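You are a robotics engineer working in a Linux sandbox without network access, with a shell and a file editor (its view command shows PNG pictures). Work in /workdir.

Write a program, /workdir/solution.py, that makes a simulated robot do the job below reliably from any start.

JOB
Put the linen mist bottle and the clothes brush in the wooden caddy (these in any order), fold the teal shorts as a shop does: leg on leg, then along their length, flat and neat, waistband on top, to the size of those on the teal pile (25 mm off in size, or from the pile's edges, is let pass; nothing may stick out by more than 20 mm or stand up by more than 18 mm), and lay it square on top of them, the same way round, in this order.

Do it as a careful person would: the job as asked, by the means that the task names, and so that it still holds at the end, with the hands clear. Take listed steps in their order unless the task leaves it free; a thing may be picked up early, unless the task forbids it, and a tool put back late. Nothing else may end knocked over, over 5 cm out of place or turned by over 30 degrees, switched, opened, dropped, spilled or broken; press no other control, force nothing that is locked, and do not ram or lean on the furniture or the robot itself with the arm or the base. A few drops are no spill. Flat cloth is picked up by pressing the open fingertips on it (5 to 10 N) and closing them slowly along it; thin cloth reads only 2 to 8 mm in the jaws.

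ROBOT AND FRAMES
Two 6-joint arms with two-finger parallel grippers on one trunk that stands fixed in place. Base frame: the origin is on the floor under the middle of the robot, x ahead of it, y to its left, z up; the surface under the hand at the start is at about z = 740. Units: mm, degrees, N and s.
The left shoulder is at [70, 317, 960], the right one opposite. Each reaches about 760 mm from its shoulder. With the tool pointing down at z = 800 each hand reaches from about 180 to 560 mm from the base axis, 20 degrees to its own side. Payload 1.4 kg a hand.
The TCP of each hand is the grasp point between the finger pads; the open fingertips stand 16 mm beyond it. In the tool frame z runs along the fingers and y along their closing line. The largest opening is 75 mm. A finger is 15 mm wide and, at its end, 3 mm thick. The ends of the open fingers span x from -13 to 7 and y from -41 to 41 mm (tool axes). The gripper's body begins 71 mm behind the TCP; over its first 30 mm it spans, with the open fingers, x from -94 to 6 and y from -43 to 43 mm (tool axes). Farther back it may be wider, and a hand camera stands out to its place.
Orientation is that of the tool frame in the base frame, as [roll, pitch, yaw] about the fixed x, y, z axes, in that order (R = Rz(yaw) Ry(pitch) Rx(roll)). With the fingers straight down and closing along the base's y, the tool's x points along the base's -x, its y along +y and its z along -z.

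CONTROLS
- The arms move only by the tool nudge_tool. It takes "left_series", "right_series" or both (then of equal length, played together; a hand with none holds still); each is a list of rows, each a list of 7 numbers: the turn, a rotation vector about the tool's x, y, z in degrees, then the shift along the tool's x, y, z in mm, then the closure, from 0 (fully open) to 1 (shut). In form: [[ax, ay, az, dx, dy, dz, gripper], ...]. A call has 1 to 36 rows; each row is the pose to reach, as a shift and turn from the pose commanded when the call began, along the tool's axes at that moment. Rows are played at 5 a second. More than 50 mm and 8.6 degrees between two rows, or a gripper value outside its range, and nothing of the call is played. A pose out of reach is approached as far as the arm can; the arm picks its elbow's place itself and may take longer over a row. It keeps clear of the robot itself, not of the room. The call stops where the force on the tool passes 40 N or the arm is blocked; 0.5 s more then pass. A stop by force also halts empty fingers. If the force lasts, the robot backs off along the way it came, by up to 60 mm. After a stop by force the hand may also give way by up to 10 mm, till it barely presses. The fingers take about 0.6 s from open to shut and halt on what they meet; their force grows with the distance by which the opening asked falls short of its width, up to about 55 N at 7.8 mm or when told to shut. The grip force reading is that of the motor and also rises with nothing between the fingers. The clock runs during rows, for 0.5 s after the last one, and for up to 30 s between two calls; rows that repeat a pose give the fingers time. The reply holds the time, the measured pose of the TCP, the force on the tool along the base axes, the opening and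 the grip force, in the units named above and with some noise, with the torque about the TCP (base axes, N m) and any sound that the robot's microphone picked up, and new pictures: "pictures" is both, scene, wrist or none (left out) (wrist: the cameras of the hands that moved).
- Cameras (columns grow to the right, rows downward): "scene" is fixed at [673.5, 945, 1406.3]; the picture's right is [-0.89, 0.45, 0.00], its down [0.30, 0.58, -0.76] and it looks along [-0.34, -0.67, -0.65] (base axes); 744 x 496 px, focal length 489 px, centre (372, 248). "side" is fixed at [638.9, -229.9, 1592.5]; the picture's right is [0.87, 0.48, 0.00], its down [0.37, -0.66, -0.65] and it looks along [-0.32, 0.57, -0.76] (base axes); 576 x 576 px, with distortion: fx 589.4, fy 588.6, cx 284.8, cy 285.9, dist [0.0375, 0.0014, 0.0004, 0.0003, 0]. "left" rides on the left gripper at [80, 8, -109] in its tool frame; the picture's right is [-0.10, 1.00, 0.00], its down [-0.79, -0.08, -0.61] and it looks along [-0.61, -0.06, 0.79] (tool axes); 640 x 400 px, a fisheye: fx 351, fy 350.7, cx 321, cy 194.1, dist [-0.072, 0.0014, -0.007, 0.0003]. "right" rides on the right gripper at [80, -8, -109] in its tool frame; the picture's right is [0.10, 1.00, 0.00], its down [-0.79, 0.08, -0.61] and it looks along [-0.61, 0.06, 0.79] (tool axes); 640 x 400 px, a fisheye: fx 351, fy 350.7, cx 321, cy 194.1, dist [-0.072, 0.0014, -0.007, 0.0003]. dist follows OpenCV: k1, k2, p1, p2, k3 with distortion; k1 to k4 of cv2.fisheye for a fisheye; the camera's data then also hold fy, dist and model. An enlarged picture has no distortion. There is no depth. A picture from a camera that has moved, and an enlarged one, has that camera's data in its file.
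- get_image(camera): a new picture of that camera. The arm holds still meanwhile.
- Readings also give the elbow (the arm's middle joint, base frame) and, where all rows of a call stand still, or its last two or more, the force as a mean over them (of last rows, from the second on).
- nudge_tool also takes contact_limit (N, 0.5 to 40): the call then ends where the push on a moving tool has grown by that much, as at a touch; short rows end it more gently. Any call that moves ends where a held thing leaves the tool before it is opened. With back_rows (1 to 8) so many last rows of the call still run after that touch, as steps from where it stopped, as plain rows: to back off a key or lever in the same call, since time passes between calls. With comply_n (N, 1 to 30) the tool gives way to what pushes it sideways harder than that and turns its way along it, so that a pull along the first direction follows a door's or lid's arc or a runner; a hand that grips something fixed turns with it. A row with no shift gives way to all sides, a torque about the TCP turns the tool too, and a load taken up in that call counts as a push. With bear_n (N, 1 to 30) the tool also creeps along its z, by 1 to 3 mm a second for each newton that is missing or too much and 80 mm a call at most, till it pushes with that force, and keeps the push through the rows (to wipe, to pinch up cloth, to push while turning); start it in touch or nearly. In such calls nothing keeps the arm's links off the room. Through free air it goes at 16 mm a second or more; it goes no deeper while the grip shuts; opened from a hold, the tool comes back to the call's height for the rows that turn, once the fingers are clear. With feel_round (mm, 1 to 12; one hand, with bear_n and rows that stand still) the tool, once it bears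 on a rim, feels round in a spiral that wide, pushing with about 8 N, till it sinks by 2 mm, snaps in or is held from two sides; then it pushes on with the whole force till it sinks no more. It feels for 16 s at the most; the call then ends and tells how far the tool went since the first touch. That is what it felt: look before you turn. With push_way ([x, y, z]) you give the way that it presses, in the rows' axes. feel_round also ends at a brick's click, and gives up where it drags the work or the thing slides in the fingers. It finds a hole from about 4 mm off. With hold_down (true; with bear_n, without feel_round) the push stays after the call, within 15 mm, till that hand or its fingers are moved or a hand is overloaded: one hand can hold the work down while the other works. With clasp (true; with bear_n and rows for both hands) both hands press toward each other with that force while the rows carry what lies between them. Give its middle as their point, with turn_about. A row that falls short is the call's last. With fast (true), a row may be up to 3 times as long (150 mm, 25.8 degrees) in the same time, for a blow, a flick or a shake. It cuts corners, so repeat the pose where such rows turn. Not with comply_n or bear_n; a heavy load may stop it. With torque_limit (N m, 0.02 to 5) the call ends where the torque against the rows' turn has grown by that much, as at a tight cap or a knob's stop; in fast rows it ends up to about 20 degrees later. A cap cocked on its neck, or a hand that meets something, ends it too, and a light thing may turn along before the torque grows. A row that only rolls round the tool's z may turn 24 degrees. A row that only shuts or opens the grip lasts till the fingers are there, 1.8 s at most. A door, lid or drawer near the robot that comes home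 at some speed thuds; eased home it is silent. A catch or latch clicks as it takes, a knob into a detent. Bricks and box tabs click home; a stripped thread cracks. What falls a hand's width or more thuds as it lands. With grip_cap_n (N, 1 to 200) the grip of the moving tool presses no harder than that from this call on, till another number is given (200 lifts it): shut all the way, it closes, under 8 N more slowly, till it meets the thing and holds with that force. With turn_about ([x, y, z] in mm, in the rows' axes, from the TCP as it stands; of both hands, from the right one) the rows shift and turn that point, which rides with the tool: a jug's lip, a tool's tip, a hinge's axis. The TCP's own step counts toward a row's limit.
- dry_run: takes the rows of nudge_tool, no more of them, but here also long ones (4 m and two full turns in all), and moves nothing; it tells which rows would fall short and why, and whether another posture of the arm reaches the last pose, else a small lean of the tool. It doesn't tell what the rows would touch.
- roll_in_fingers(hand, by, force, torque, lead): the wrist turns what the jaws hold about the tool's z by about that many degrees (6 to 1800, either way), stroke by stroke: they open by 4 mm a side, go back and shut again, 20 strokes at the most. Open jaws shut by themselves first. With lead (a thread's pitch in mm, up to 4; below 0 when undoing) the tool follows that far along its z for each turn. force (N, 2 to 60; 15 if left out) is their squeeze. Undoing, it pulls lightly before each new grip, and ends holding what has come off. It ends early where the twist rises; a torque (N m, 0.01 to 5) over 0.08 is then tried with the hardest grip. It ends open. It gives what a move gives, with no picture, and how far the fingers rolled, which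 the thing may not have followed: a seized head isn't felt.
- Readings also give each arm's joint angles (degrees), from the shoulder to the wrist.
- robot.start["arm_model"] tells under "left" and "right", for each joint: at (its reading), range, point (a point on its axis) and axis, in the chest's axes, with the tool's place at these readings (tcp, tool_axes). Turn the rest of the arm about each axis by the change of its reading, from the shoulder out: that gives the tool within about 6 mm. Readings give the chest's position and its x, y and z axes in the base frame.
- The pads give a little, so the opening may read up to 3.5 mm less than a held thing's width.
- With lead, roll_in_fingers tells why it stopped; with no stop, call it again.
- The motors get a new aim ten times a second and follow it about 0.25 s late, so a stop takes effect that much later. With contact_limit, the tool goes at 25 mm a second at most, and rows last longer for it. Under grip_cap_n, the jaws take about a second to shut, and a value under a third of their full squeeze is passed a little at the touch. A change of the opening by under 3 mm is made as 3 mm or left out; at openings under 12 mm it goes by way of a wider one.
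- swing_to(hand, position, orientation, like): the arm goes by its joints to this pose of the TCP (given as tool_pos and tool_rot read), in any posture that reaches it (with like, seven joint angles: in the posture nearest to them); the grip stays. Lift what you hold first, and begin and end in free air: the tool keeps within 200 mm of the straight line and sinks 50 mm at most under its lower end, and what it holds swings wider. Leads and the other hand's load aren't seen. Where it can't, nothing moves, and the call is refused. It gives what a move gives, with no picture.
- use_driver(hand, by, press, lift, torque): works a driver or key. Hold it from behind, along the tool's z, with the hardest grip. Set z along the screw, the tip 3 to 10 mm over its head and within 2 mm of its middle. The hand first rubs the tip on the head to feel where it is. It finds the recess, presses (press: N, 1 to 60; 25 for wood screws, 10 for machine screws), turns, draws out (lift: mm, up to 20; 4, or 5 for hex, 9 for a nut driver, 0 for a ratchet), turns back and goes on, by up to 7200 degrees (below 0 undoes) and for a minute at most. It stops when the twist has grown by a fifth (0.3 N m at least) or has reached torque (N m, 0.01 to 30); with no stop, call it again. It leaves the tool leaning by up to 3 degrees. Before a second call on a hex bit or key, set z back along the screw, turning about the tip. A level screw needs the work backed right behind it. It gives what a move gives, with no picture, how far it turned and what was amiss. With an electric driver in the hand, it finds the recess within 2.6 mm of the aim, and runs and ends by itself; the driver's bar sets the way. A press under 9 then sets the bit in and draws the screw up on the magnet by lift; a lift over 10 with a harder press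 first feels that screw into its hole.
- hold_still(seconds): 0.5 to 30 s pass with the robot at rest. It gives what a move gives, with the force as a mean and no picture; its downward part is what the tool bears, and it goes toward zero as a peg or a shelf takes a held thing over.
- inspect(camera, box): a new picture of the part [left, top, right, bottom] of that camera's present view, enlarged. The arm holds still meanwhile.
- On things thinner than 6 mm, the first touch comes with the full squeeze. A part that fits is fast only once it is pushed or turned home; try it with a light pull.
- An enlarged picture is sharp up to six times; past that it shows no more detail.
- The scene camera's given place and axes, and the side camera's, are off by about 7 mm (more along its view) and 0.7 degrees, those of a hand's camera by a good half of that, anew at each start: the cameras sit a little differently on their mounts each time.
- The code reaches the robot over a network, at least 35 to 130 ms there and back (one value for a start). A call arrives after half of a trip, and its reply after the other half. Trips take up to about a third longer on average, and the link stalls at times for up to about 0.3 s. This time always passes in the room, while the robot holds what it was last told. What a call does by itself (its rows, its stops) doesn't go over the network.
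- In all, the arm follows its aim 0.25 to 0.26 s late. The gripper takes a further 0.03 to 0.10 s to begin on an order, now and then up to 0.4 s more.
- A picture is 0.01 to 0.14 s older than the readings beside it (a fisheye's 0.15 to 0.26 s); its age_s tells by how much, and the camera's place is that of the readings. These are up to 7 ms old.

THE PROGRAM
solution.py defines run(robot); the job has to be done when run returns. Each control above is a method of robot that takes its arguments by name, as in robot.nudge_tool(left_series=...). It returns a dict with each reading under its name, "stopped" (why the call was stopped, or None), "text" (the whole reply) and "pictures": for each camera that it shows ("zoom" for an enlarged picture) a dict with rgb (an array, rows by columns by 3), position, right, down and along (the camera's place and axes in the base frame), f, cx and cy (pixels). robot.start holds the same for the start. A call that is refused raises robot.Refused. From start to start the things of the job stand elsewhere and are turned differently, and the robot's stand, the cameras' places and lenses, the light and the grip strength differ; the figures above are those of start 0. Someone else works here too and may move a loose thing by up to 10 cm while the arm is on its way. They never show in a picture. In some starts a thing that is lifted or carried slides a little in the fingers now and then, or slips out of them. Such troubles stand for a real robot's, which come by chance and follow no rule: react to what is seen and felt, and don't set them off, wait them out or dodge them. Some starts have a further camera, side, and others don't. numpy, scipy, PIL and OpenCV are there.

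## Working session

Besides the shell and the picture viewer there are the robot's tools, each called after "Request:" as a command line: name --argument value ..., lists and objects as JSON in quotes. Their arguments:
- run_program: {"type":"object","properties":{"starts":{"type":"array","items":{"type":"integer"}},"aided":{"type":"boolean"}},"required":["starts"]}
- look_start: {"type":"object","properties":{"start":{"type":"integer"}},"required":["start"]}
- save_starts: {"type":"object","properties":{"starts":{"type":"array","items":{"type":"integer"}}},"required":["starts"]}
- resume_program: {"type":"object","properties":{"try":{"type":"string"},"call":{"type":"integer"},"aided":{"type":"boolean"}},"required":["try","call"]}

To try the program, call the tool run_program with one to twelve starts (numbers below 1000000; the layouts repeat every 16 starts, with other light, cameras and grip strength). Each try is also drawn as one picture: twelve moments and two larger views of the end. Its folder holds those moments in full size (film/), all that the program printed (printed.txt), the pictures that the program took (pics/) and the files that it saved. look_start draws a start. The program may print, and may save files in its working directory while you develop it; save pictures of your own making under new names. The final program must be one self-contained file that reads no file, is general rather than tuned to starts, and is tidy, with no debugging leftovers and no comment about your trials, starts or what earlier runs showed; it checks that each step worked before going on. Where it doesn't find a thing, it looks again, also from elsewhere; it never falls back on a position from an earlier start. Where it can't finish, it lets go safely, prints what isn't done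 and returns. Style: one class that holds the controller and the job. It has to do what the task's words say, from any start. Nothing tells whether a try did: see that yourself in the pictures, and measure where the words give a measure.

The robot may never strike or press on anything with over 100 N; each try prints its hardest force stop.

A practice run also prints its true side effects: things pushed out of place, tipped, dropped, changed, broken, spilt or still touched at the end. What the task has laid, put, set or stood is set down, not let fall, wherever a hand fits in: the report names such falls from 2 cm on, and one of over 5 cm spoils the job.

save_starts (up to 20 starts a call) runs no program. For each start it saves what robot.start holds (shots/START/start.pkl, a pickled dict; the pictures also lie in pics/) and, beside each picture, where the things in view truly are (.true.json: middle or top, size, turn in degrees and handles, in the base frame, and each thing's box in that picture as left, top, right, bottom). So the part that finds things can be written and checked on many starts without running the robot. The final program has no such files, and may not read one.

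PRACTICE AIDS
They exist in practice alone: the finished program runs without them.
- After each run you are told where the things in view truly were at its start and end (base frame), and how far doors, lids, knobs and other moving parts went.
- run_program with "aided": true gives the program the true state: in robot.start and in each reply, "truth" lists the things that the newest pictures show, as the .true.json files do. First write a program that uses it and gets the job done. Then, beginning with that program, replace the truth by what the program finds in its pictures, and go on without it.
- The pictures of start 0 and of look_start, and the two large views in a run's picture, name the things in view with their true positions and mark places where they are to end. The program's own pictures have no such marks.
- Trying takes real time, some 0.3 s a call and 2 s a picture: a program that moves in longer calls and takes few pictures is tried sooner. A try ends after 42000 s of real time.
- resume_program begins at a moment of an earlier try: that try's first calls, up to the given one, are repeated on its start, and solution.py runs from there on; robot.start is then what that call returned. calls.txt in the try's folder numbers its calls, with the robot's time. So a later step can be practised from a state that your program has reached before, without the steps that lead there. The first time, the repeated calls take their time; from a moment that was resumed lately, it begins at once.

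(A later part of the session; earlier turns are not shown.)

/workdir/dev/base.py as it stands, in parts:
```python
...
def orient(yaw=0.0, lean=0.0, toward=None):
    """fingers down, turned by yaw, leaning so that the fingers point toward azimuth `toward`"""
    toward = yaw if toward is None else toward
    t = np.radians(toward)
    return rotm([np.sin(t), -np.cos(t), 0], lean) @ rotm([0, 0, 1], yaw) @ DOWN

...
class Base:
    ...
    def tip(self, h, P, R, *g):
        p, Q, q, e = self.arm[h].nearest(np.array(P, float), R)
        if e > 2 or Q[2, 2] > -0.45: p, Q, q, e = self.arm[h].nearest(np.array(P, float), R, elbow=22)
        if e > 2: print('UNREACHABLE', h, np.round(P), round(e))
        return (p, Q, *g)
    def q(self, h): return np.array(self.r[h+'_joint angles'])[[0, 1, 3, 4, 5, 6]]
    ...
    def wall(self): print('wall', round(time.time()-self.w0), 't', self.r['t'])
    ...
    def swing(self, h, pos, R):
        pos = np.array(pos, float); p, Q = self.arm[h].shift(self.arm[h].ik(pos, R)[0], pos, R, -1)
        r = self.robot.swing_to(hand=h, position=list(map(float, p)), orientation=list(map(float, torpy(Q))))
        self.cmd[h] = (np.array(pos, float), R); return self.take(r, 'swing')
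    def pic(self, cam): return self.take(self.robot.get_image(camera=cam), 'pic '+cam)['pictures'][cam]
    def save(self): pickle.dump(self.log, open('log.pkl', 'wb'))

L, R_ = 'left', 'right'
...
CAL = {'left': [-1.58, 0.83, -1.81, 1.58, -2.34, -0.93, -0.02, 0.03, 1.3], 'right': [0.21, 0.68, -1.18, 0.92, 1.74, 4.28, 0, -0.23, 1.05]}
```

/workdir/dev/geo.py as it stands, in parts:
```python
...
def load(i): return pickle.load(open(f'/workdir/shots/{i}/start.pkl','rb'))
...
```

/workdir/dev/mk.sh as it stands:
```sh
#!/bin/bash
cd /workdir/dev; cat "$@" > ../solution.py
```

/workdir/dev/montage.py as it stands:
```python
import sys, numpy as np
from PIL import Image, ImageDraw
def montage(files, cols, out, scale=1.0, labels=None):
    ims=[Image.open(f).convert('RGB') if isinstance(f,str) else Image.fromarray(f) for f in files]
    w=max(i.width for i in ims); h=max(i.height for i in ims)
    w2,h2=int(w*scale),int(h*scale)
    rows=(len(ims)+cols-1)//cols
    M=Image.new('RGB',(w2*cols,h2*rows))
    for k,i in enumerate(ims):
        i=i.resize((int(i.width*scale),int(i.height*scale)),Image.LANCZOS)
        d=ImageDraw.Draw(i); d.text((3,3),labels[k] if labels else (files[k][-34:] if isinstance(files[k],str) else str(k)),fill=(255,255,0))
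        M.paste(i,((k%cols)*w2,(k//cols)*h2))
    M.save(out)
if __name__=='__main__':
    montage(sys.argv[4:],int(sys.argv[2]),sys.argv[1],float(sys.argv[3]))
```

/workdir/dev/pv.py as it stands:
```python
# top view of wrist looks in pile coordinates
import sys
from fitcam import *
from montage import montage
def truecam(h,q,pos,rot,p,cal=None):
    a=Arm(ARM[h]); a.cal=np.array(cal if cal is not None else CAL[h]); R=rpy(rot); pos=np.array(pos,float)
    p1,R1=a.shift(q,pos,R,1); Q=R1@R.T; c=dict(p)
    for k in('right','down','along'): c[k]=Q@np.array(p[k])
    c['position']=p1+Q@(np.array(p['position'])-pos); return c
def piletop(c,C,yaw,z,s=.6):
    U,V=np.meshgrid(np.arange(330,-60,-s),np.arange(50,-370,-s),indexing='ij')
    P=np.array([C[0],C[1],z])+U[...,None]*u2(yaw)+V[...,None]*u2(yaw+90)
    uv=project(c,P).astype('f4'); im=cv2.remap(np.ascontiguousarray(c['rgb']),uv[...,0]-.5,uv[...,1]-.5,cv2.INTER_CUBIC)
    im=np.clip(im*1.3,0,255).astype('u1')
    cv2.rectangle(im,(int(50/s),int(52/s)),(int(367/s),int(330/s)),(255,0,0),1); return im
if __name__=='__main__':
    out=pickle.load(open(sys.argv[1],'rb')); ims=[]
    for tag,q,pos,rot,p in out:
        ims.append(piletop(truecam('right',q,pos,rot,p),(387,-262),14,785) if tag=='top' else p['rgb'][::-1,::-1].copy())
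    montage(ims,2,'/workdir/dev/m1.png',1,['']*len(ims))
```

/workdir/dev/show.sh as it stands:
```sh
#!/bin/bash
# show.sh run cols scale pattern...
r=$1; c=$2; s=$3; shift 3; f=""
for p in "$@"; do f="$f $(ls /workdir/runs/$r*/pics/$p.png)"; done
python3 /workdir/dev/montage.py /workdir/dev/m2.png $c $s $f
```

Request:
resume_program --try "023_start4" --call 74 --aided true

```text
start 4: the program ran to its end; ended at 145 s after 13 calls; force stops 0; side effects: none; picture: runs/029_start4/film.png
truly, at the start (base frame, mm): linen mist bottle middle [400.0, 465.0, 799.0], turned -82.0 degrees; wooden caddy top [556.0, 512.0, 746.0], turned -114.0 degrees; clothes brush middle [377.0, 578.0, 754.0], turned 20.0 degrees; teal shorts middle [458.0, 100.0, 743.0], its own corners (two of the hem, then the upper outer ends) [[220.0, 417.0, 746.0], [220.0, -217.0, 746.0], [700.0, -98.0, 747.0], [699.0, 295.0, 751.0]], the middle of its top edge [700.0, 100.0, 742.0], 100% lying open; wooden caddy middle [556.0, 512.0, 757.0], turned -114.0 degrees
truly, at the end (base frame, mm): linen mist bottle middle [602.0, 523.0, 805.0], turned -84.0 degrees; wooden caddy top [556.0, 512.0, 746.0], turned -114.0 degrees; clothes brush middle [533.0, 494.0, 760.0], turned -25.0 degrees; teal shorts middle [533.0, -356.0, 780.0], its own corners (two of the hem, then the upper outer ends) [[627.0, -505.0, 782.0], [596.0, -456.0, 773.0], [703.0, -390.0, 789.0], [693.0, -391.0, 775.0]], the middle of its top edge [668.0, -214.0, 769.0], 30% lying open; folded teal shorts middle [573.0, -414.0, 764.0], turned -75.0 degrees; folded teal shorts middle [568.0, -416.0, 748.0], turned -78.0 degrees; wooden caddy middle [556.0, 512.0, 757.0], turned -114.0 degrees
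{'own_corners': [[646.0, -4.0, 752.0], [624.0, -48.0, 741.0], [613.0, 142.0, 756.0], [608.0, 128.0, 744.0]], 'neck': [460.0, 238.0, 743.0], 'top_z': 785.0, 'lies_open': 0.33}
{'own_corners': [[658.0, -41.0, 752.0], [639.0, -88.0, 741.0], [612.0, 102.0, 755.0], [608.0, 88.0, 744.0]], 'neck': [450.0, 183.0, 743.0], 'top_z': 812.0, 'lies_open': 0.32}
{'own_corners': [[720.0, -247.0, 744.0], [668.0, -236.0, 772.0], [687.0, -115.0, 755.0], [683.0, -131.0, 744.0]], 'neck': [521.0, -41.0, 744.0], 'top_z': 812.0, 'lies_open': 0.29}
on 126.9 l [ 423 -266  804] e[-1  4 -1] Fz 2.1 gap 3.8 gf 17.8
on 126.9 r [ 612 -386  807] e[-5  7  0] Fz 0.7 gap 3.8 gf 11.6
{'own_corners': [[623.0, -505.0, 782.0], [594.0, -457.0, 773.0], [702.0, -394.0, 788.0], [693.0, -392.0, 774.0]], 'neck': [669.0, -214.0, 772.0], 'top_z': 809.0, 'lies_open': 0.3}
over 130.8 l [ 423 -266  797] e[-1  2 -2] Fz 1.9 gap 3.8 gf 18.2
over 130.8 r [ 441 -500  805] e[3 2 1] Fz -1.2 gap 3.8 gf 10.6
{'own_corners': [[626.0, -503.0, 784.0], [595.0, -456.0, 774.0], [702.0, -390.0, 789.0], [693.0, -391.0, 775.0]], 'neck': [669.0, -214.0, 769.0], 'top_z': 813.0, 'lies_open': 0.29}
{'own_corners': [[627.0, -505.0, 782.0], [596.0, -456.0, 773.0], [703.0, -390.0, 789.0], [693.0, -391.0, 775.0]], 'neck': [668.0, -214.0, 769.0], 'top_z': 803.0, 'lies_open': 0.3}
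{'own_corners': [[627.0, -505.0, 782.0], [596.0, -456.0, 773.0], [703.0, -390.0, 789.0], [693.0, -391.0, 775.0]], 'neck': [668.0, -214.0, 769.0], 'top_z': 803.0, 'lies_open': 0.3}
wall 477 t 145.2
```

```bash
cd /workdir/dev; python3 pv.py ../runs/029_start4/looks.pkl; ./show.sh 029 3 0.7 '*scene' '*left' ; python3 - <<'E'
from PIL import Image
a=Image.open('m1.png'); b=Image.open('m2.png'); c=Image.new('RGB',(max(a.width,b.width),a.height+b.height)); c.paste(a,(0,0)); c.paste(b,(0,a.height)); c.save('m2.png')
E
```

```text
(no output)
```

View /workdir/dev/m2.png

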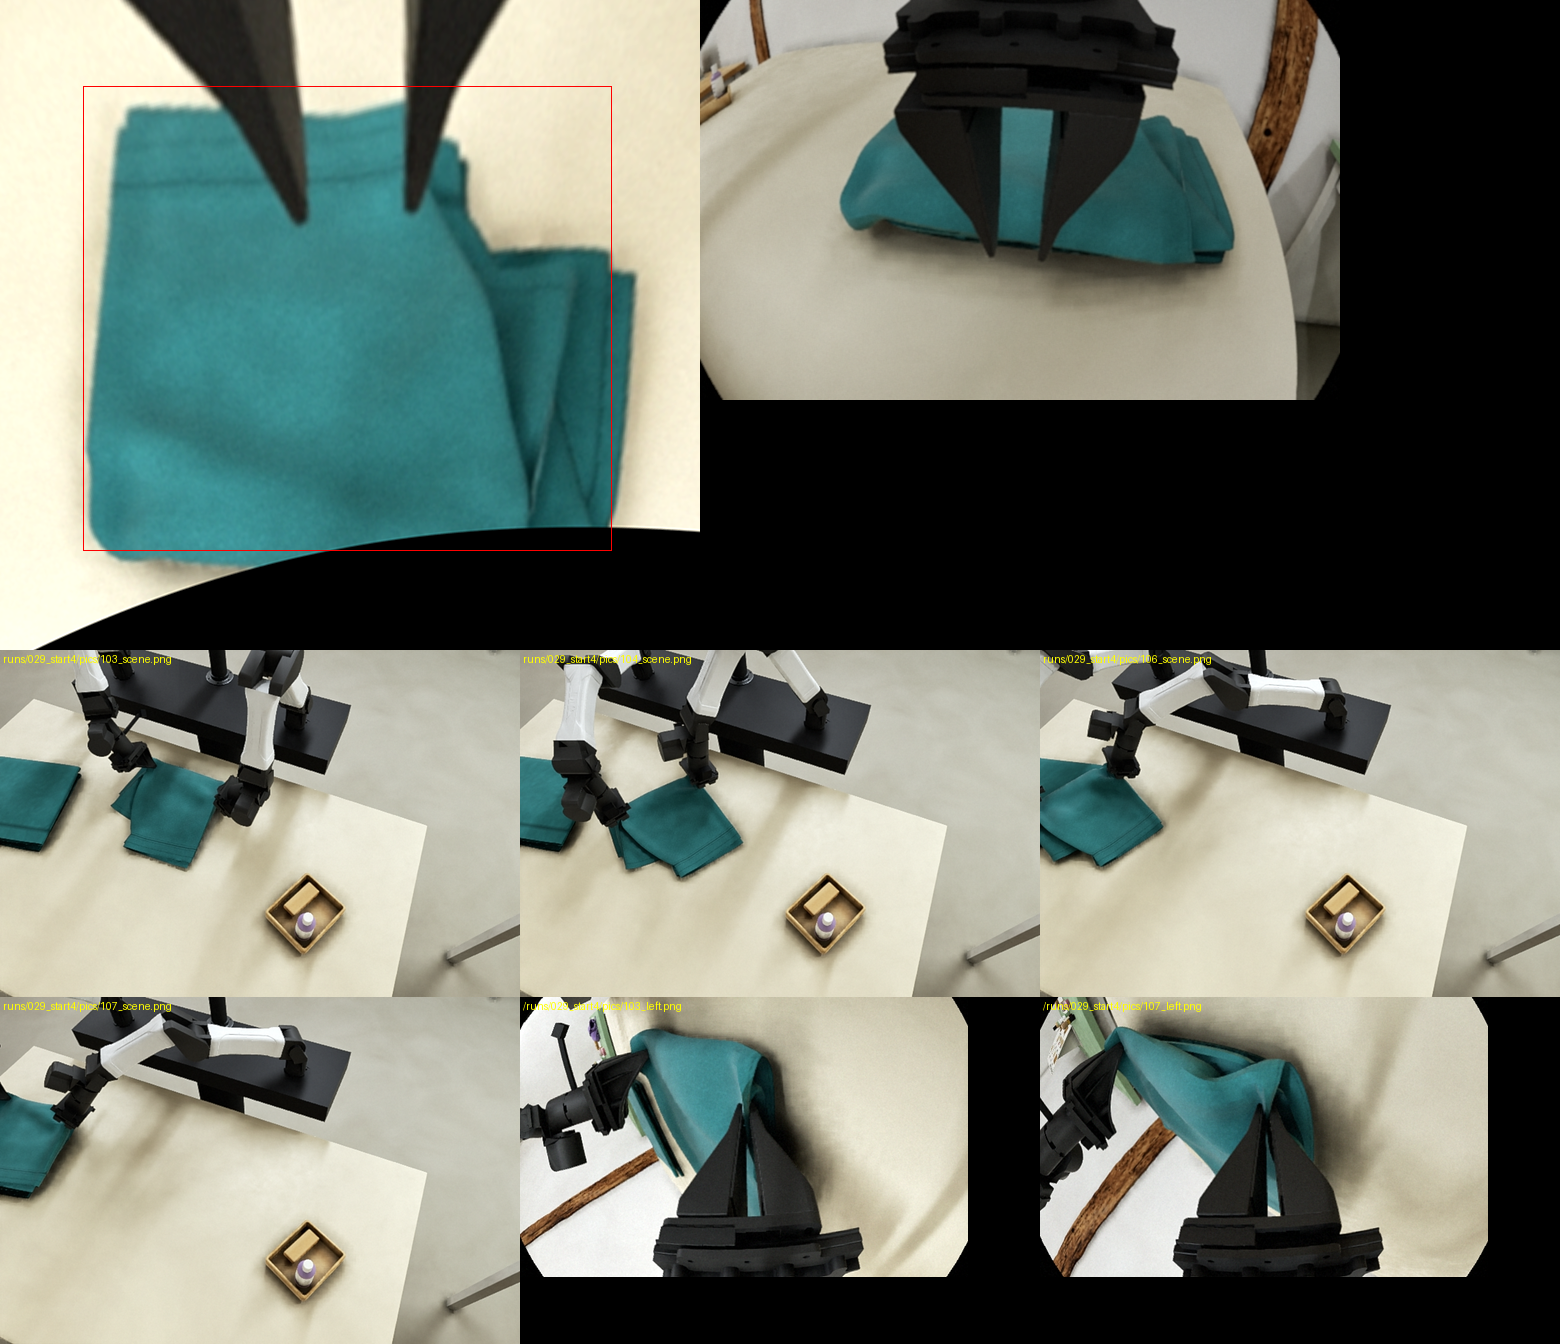

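```bash
cd /workdir/dev
python3 - <<'E'
from geo import *; from montage import montage
ims=[load(i)['pictures']['scene']['rgb'] for i in range(16)]
montage(ims,4,'m1.png',.66,[str(i) for i in range(16)])
E
```

```text
(no output)
```

View /workdir/dev/m1.png

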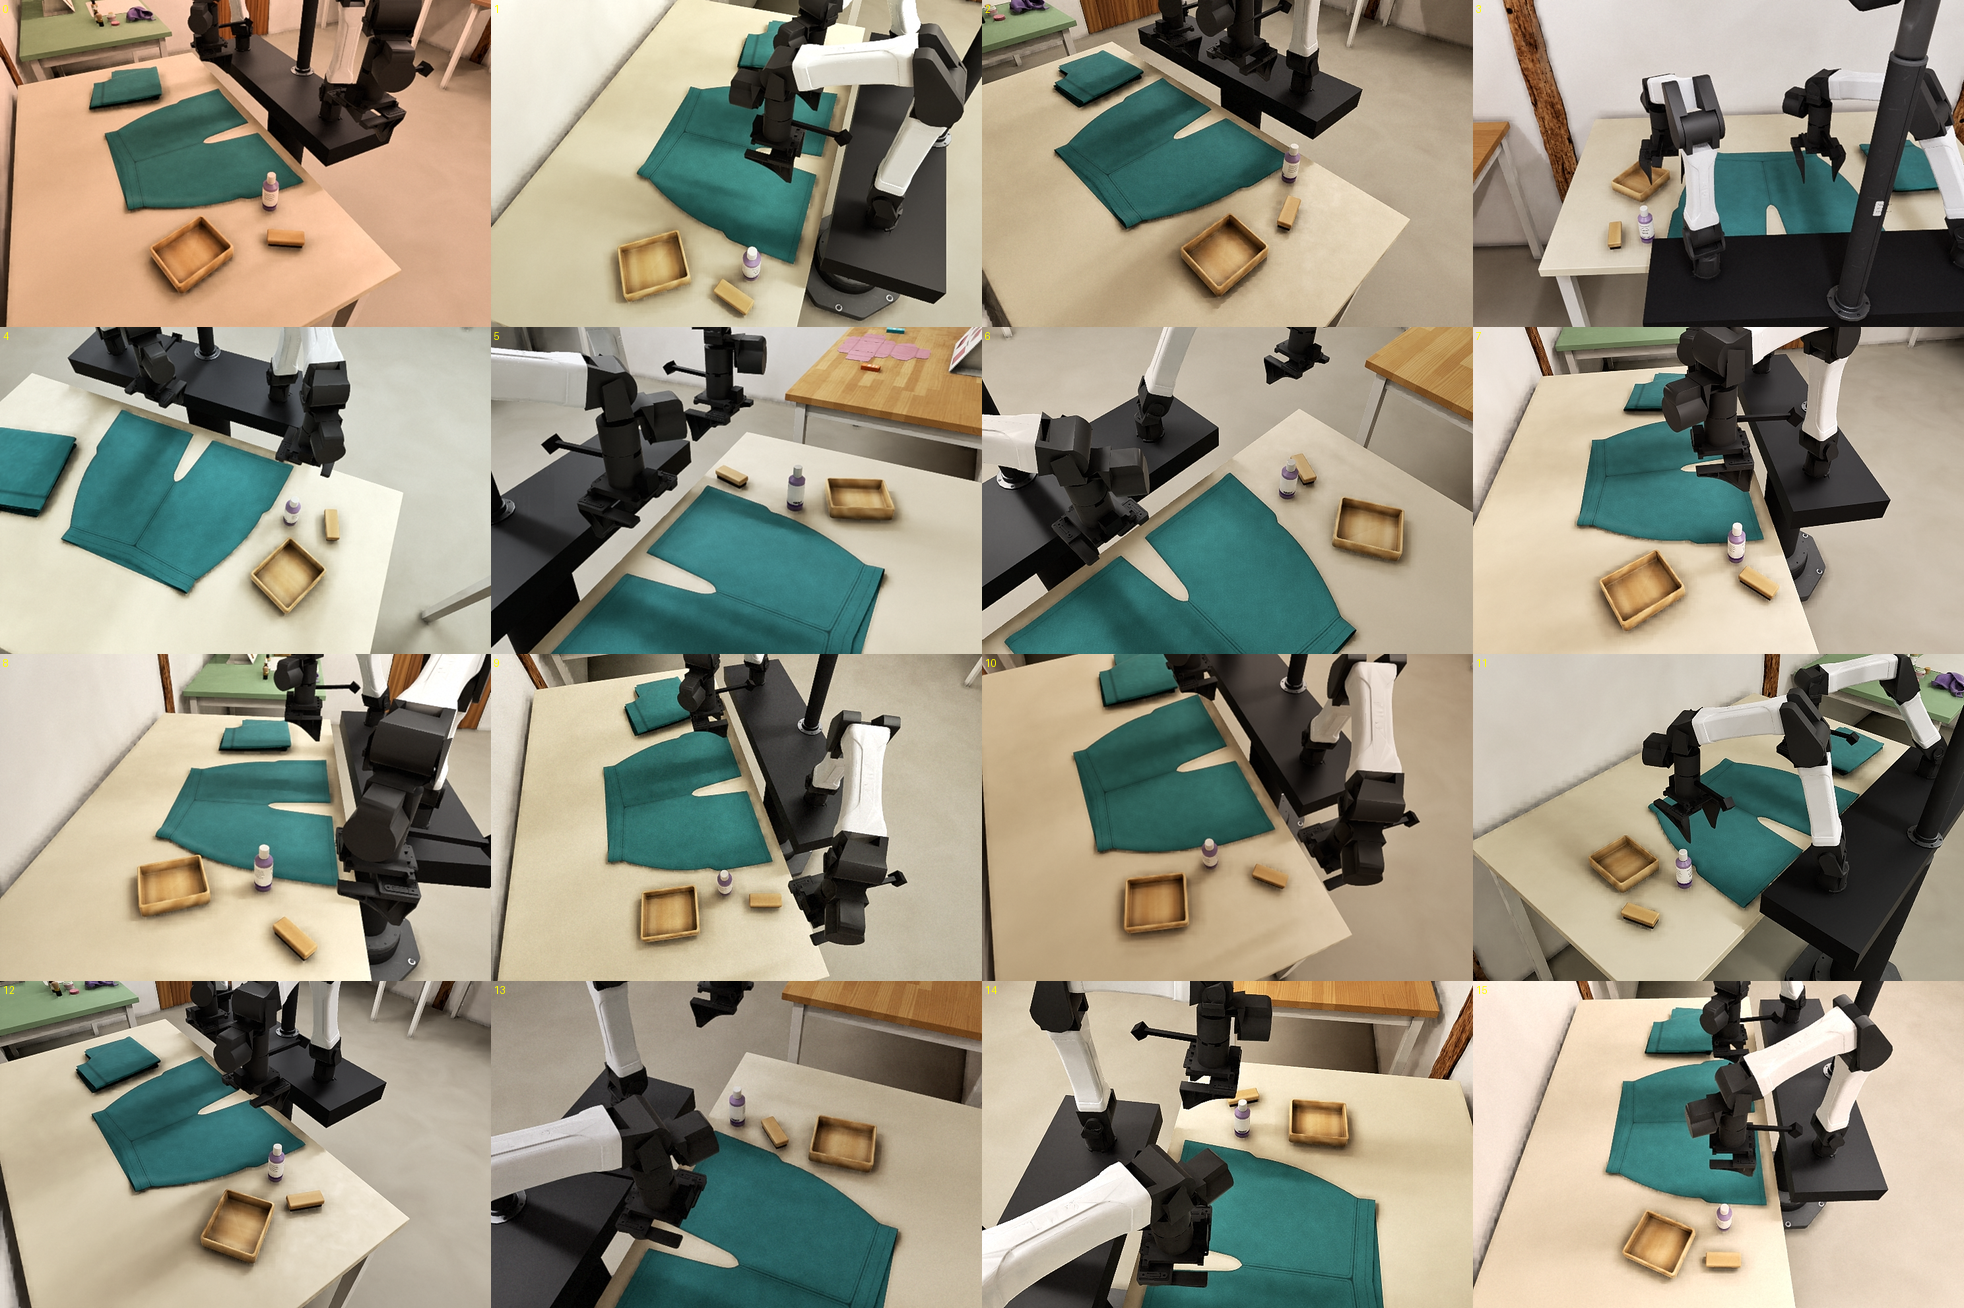

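```bash
cd /workdir/dev; cat > c1.py <<'E'
def run(robot):
    for h in CAL: CAL[h] = [0]*6+[0, 0, 1.15]
    j = Base(robot); out = []
    def look(h, P, yaw, lean=0, toward=None):
        try: j.swing(h, *j.tip(h, P, orient(yaw, lean, toward)))
        except robot.Refused as e: print('refused', h, P, str(e)[:80]); return
        p = j.pic(h); out.append((h, j.q(h), j.r[h+'_tool_pos'], j.r[h+'_tool_rot'], p))
    look(R_, [290, -380, 1000], 0)
    for a in [([300, 470, 980], 10), ([270, 230, 980], 0), ([400, 230, 1000], 0, 15), ([420, 290, 960], -90), ([360, 20, 930], 60), ([470, 120, 860], -60), ([400, 400, 940], 30), ([400, 480, 940], 100)]: look(L, *a)
    for a in [([450, -280, 960], -80), ([420, -170, 960], 90), ([370, -80, 1000], 10, 15), ([270, -30, 980], 0), ([330, 80, 900], 70), ([450, 0, 860], -30), ([400, -450, 960], 70)]: look(R_, *a)
    out.append(('scene', None, None, None, j.pic('scene')))
    pickle.dump((out, robot.start['arm_model'], robot.start['chest position']), open('views.pkl', 'wb')); j.wall()
E
./mk.sh base.py c1.py
```

```text
(no output)
```

Request:
run_program --starts '[0,1,2,3,5,9,13,14]'

```text
start 0: the program ran to its end; ended at 24 s after 33 calls; force stops 0; side effects: none; picture: runs/030_start0/film.png
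truly, at the start (base frame, mm): linen mist bottle middle [353.0, 447.0, 799.0], turned -89.0 degrees; wooden caddy top [592.0, 499.0, 746.0], turned -76.0 degrees; clothes brush middle [378.0, 565.0, 754.0], turned -31.0 degrees; teal shorts middle [458.0, 100.0, 743.0], its own corners (two of the hem, then the upper outer ends) [[220.0, 417.0, 746.0], [220.0, -217.0, 746.0], [700.0, -98.0, 747.0], [699.0, 295.0, 751.0]], the middle of its top edge [700.0, 100.0, 742.0], 100% lying open
truly, at the end (base frame, mm): linen mist bottle middle [353.0, 447.0, 799.0], turned -89.0 degrees; wooden caddy top [592.0, 499.0, 746.0], turned -76.0 degrees; clothes brush middle [378.0, 565.0, 754.0], turned -31.0 degrees; teal shorts middle [458.0, 100.0, 743.0], its own corners (two of the hem, then the upper outer ends) [[220.0, 417.0, 746.0], [220.0, -217.0, 746.0], [700.0, -98.0, 747.0], [699.0, 295.0, 751.0]], the middle of its top edge [700.0, 100.0, 742.0], 100% lying open; folded teal shorts middle [556.0, -411.0, 764.0], turned -100.0 degrees; wooden caddy middle [592.0, 499.0, 757.0], turned -76.0 degrees; folded teal shorts middle [550.0, -414.0, 748.0], turned -102.0 degrees
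wall 38 t 23.8

start 1: the program ran to its end; ended at 24 s after 33 calls; force stops 0; side effects: none; picture: runs/030_start1/film.png
truly, at the start (base frame, mm): linen mist bottle middle [310.0, 467.0, 799.0], turned -114.0 degrees; wooden caddy top [531.0, 526.0, 746.0], turned -54.0 degrees; clothes brush middle [329.0, 539.0, 754.0], turned -16.0 degrees; teal shorts middle [458.0, 100.0, 743.0], its own corners (two of the hem, then the upper outer ends) [[220.0, 417.0, 746.0], [220.0, -217.0, 746.0], [700.0, -98.0, 747.0], [699.0, 295.0, 751.0]], the middle of its top edge [700.0, 100.0, 742.0], 100% lying open; wooden caddy middle [531.0, 526.0, 757.0], turned -54.0 degrees
truly, at the end (base frame, mm): linen mist bottle middle [310.0, 467.0, 799.0], turned -114.0 degrees; wooden caddy top [531.0, 526.0, 746.0], turned -54.0 degrees; clothes brush middle [329.0, 539.0, 754.0], turned -16.0 degrees; teal shorts middle [458.0, 100.0, 743.0], its own corners (two of the hem, then the upper outer ends) [[220.0, 417.0, 746.0], [220.0, -217.0, 746.0], [700.0, -98.0, 747.0], [699.0, 295.0, 751.0]], the middle of its top edge [700.0, 100.0, 742.0], 100% lying open; folded teal shorts middle [463.0, -418.0, 764.0], turned -80.0 degrees; folded teal shorts middle [460.0, -425.0, 748.0], turned -83.0 degrees; wooden caddy middle [531.0, 526.0, 757.0], turned -54.0 degrees
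wall 36 t 23.6

start 2: the program ran to its end; ended at 23 s after 33 calls; force stops 0; side effects: none; picture: runs/030_start2/film.png
truly, at the start (base frame, mm): linen mist bottle middle [288.0, 453.0, 799.0], turned -79.0 degrees; wooden caddy top [581.0, 505.0, 746.0], turned -92.0 degrees; clothes brush middle [392.0, 534.0, 754.0], turned 22.0 degrees; teal shorts middle [458.0, 100.0, 743.0], its own corners (two of the hem, then the upper outer ends) [[220.0, 417.0, 746.0], [220.0, -217.0, 746.0], [700.0, -98.0, 747.0], [699.0, 295.0, 751.0]], the middle of its top edge [700.0, 100.0, 742.0], 100% lying open; wooden caddy middle [581.0, 505.0, 757.0], turned -92.0 degrees
truly, at the end (base frame, mm): linen mist bottle middle [288.0, 453.0, 799.0], turned -79.0 degrees; wooden caddy top [581.0, 505.0, 746.0], turned -92.0 degrees; clothes brush middle [392.0, 534.0, 754.0], turned 22.0 degrees; teal shorts middle [458.0, 100.0, 743.0], its own corners (two of the hem, then the upper outer ends) [[220.0, 417.0, 746.0], [220.0, -217.0, 746.0], [700.0, -98.0, 747.0], [699.0, 295.0, 751.0]], the middle of its top edge [700.0, 100.0, 742.0], 100% lying open; folded teal shorts middle [405.0, -412.0, 764.0], turned -84.0 degrees; folded teal shorts middle [399.0, -423.0, 748.0], turned -87.0 degrees; wooden caddy middle [581.0, 505.0, 757.0], turned -92.0 degrees
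wall 37 t 22.4

start 3: the program ran to its end; ended at 23 s after 33 calls; force stops 0; side effects: none; picture: runs/030_start3/film.png
truly, at the start (base frame, mm): linen mist bottle middle [280.0, 467.0, 799.0], turned -96.0 degrees; wooden caddy top [535.0, 512.0, 746.0], turned -124.0 degrees; clothes brush middle [284.0, 559.0, 754.0], turned 7.0 degrees; teal shorts middle [458.0, 100.0, 743.0], its own corners (two of the hem, then the upper outer ends) [[220.0, 417.0, 746.0], [220.0, -217.0, 746.0], [700.0, -98.0, 747.0], [699.0, 295.0, 751.0]], the middle of its top edge [700.0, 100.0, 742.0], 100% lying open; wooden caddy middle [535.0, 512.0, 757.0], turned -124.0 degrees
truly, at the end (base frame, mm): linen mist bottle middle [280.0, 467.0, 799.0], turned -96.0 degrees; wooden caddy top [535.0, 512.0, 746.0], turned -124.0 degrees; clothes brush middle [284.0, 559.0, 754.0], turned 7.0 degrees; teal shorts middle [458.0, 100.0, 743.0], its own corners (two of the hem, then the upper outer ends) [[220.0, 417.0, 746.0], [220.0, -217.0, 746.0], [700.0, -98.0, 747.0], [699.0, 295.0, 751.0]], the middle of its top edge [700.0, 100.0, 742.0], 100% lying open; wooden caddy middle [535.0, 512.0, 757.0], turned -124.0 degrees; folded teal shorts middle [581.0, -428.0, 764.0], turned -83.0 degrees; folded teal shorts middle [577.0, -437.0, 748.0], turned -86.0 degrees
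wall 37 t 22.4

start 5: the program ran to its end; ended at 23 s after 33 calls; force stops 0; side effects: none; picture: runs/030_start5/film.png
truly, at the start (base frame, mm): linen mist bottle middle [456.0, 432.0, 799.0], turned -91.0 degrees; wooden caddy top [592.0, 512.0, 746.0], turned -68.0 degrees; clothes brush middle [263.0, 469.0, 754.0], turned -16.0 degrees; teal shorts middle [458.0, 100.0, 743.0], its own corners (two of the hem, then the upper outer ends) [[220.0, 417.0, 746.0], [220.0, -217.0, 746.0], [700.0, -98.0, 747.0], [699.0, 295.0, 751.0]], the middle of its top edge [700.0, 100.0, 742.0], 100% lying open; wooden caddy middle [592.0, 512.0, 757.0], turned -68.0 degrees
truly, at the end (base frame, mm): linen mist bottle middle [456.0, 432.0, 799.0], turned -91.0 degrees; wooden caddy top [592.0, 512.0, 746.0], turned -68.0 degrees; clothes brush middle [263.0, 469.0, 754.0], turned -16.0 degrees; teal shorts middle [458.0, 100.0, 743.0], its own corners (two of the hem, then the upper outer ends) [[220.0, 417.0, 746.0], [220.0, -217.0, 746.0], [700.0, -98.0, 747.0], [699.0, 295.0, 751.0]], the middle of its top edge [700.0, 100.0, 742.0], 100% lying open; folded teal shorts middle [497.0, -414.0, 764.0], turned -99.0 degrees; folded teal shorts middle [492.0, -417.0, 748.0], turned -102.0 degrees; wooden caddy middle [592.0, 512.0, 757.0], turned -68.0 degrees
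wall 37 t 22.4

start 9: the program ran to its end; ended at 24 s after 33 calls; force stops 0; side effects: none; picture: runs/030_start9/film.png
truly, at the start (base frame, mm): linen mist bottle middle [380.0, 464.0, 799.0], turned -88.0 degrees; wooden caddy top [541.0, 495.0, 746.0], turned -97.0 degrees; clothes brush middle [281.0, 529.0, 754.0], turned -15.0 degrees; teal shorts middle [458.0, 100.0, 743.0], its own corners (two of the hem, then the upper outer ends) [[220.0, 417.0, 746.0], [220.0, -217.0, 746.0], [700.0, -98.0, 747.0], [699.0, 295.0, 751.0]], the middle of its top edge [700.0, 100.0, 742.0], 100% lying open; wooden caddy middle [541.0, 495.0, 757.0], turned -97.0 degrees
truly, at the end (base frame, mm): linen mist bottle middle [380.0, 464.0, 799.0], turned -88.0 degrees; wooden caddy top [541.0, 495.0, 746.0], turned -97.0 degrees; clothes brush middle [281.0, 529.0, 754.0], turned -15.0 degrees; teal shorts middle [458.0, 100.0, 743.0], its own corners (two of the hem, then the upper outer ends) [[220.0, 417.0, 746.0], [220.0, -217.0, 746.0], [700.0, -98.0, 747.0], [699.0, 295.0, 751.0]], the middle of its top edge [700.0, 100.0, 742.0], 100% lying open; folded teal shorts middle [457.0, -409.0, 764.0], turned -78.0 degrees; folded teal shorts middle [455.0, -415.0, 748.0], turned -81.0 degrees; wooden caddy middle [541.0, 495.0, 757.0], turned -97.0 degrees
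wall 36 t 23.9

start 13: the program ran to its end; ended at 25 s after 33 calls; force stops 0; side effects: none; picture: runs/030_start13/film.png
truly, at the start (base frame, mm): linen mist bottle middle [261.0, 470.0, 799.0], turned -123.0 degrees; wooden caddy top [535.0, 484.0, 746.0], turned -84.0 degrees; clothes brush middle [367.0, 457.0, 754.0], turned -45.0 degrees; teal shorts middle [458.0, 100.0, 743.0], its own corners (two of the hem, then the upper outer ends) [[220.0, 417.0, 746.0], [220.0, -217.0, 746.0], [700.0, -98.0, 747.0], [699.0, 295.0, 751.0]], the middle of its top edge [700.0, 100.0, 742.0], 100% lying open
truly, at the end (base frame, mm): linen mist bottle middle [261.0, 470.0, 799.0], turned -123.0 degrees; wooden caddy top [535.0, 484.0, 746.0], turned -84.0 degrees; clothes brush middle [367.0, 457.0, 754.0], turned -45.0 degrees; teal shorts middle [458.0, 100.0, 743.0], its own corners (two of the hem, then the upper outer ends) [[220.0, 417.0, 746.0], [220.0, -217.0, 746.0], [700.0, -98.0, 747.0], [699.0, 295.0, 751.0]], the middle of its top edge [700.0, 100.0, 742.0], 100% lying open; wooden caddy middle [535.0, 484.0, 757.0], turned -84.0 degrees; folded teal shorts middle [528.0, -407.0, 764.0], turned -86.0 degrees; folded teal shorts middle [523.0, -418.0, 748.0], turned -88.0 degrees
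wall 38 t 24.5

start 14: the program ran to its end; ended at 22 s after 33 calls; force stops 0; side effects: none; picture: runs/030_start14/film.png
truly, at the start (base frame, mm): linen mist bottle middle [365.0, 466.0, 799.0], turned -116.0 degrees; wooden caddy top [563.0, 515.0, 746.0], turned -88.0 degrees; clothes brush middle [352.0, 582.0, 754.0], turned 23.0 degrees; teal shorts middle [458.0, 100.0, 743.0], its own corners (two of the hem, then the upper outer ends) [[220.0, 417.0, 746.0], [220.0, -217.0, 746.0], [700.0, -98.0, 747.0], [699.0, 295.0, 751.0]], the middle of its top edge [700.0, 100.0, 742.0], 100% lying open; wooden caddy middle [563.0, 515.0, 757.0], turned -88.0 degrees
truly, at the end (base frame, mm): linen mist bottle middle [365.0, 466.0, 799.0], turned -116.0 degrees; wooden caddy top [563.0, 515.0, 746.0], turned -88.0 degrees; clothes brush middle [352.0, 582.0, 754.0], turned 23.0 degrees; teal shorts middle [458.0, 100.0, 743.0], its own corners (two of the hem, then the upper outer ends) [[220.0, 417.0, 746.0], [220.0, -217.0, 746.0], [700.0, -98.0, 747.0], [699.0, 295.0, 751.0]], the middle of its top edge [700.0, 100.0, 742.0], 100% lying open; wooden caddy middle [563.0, 515.0, 757.0], turned -88.0 degrees; folded teal shorts middle [564.0, -398.0, 764.0], turned -108.0 degrees; folded teal shorts middle [564.0, -397.0, 748.0], turned -110.0 degrees
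wall 37 t 22.2
```

```bash
cd /workdir/dev
python3 - <<'E'
from geo import *; from montage import montage
V=pickle.load(open('../runs/030_start0/views.pkl','rb'))[0]
montage([v[4]['rgb'][::-1,::-1].copy() for v in V[:16]],4,'m1.png',.75,[str(i) for i in range(16)])
print({k:v for k,v in V[0][4].items() if k!='rgb'})
E
```

```text
{'position': array([ 205. , -386. , 1119.8]), 'right': array([-0.0935,  0.9953, -0.0282]), 'down': array([0.7547, 0.0893, 0.65  ]), 'along': array([ 0.6494,  0.0395, -0.7594]), 'f': 351.0, 'cx': 321.0, 'cy': 194.1, 'fy': 350.7, 'dist': array([-0.072 ,  0.0014, -0.007 ,  0.0003]), 'model': 'fisheye', 'age_s': 0.209}
```

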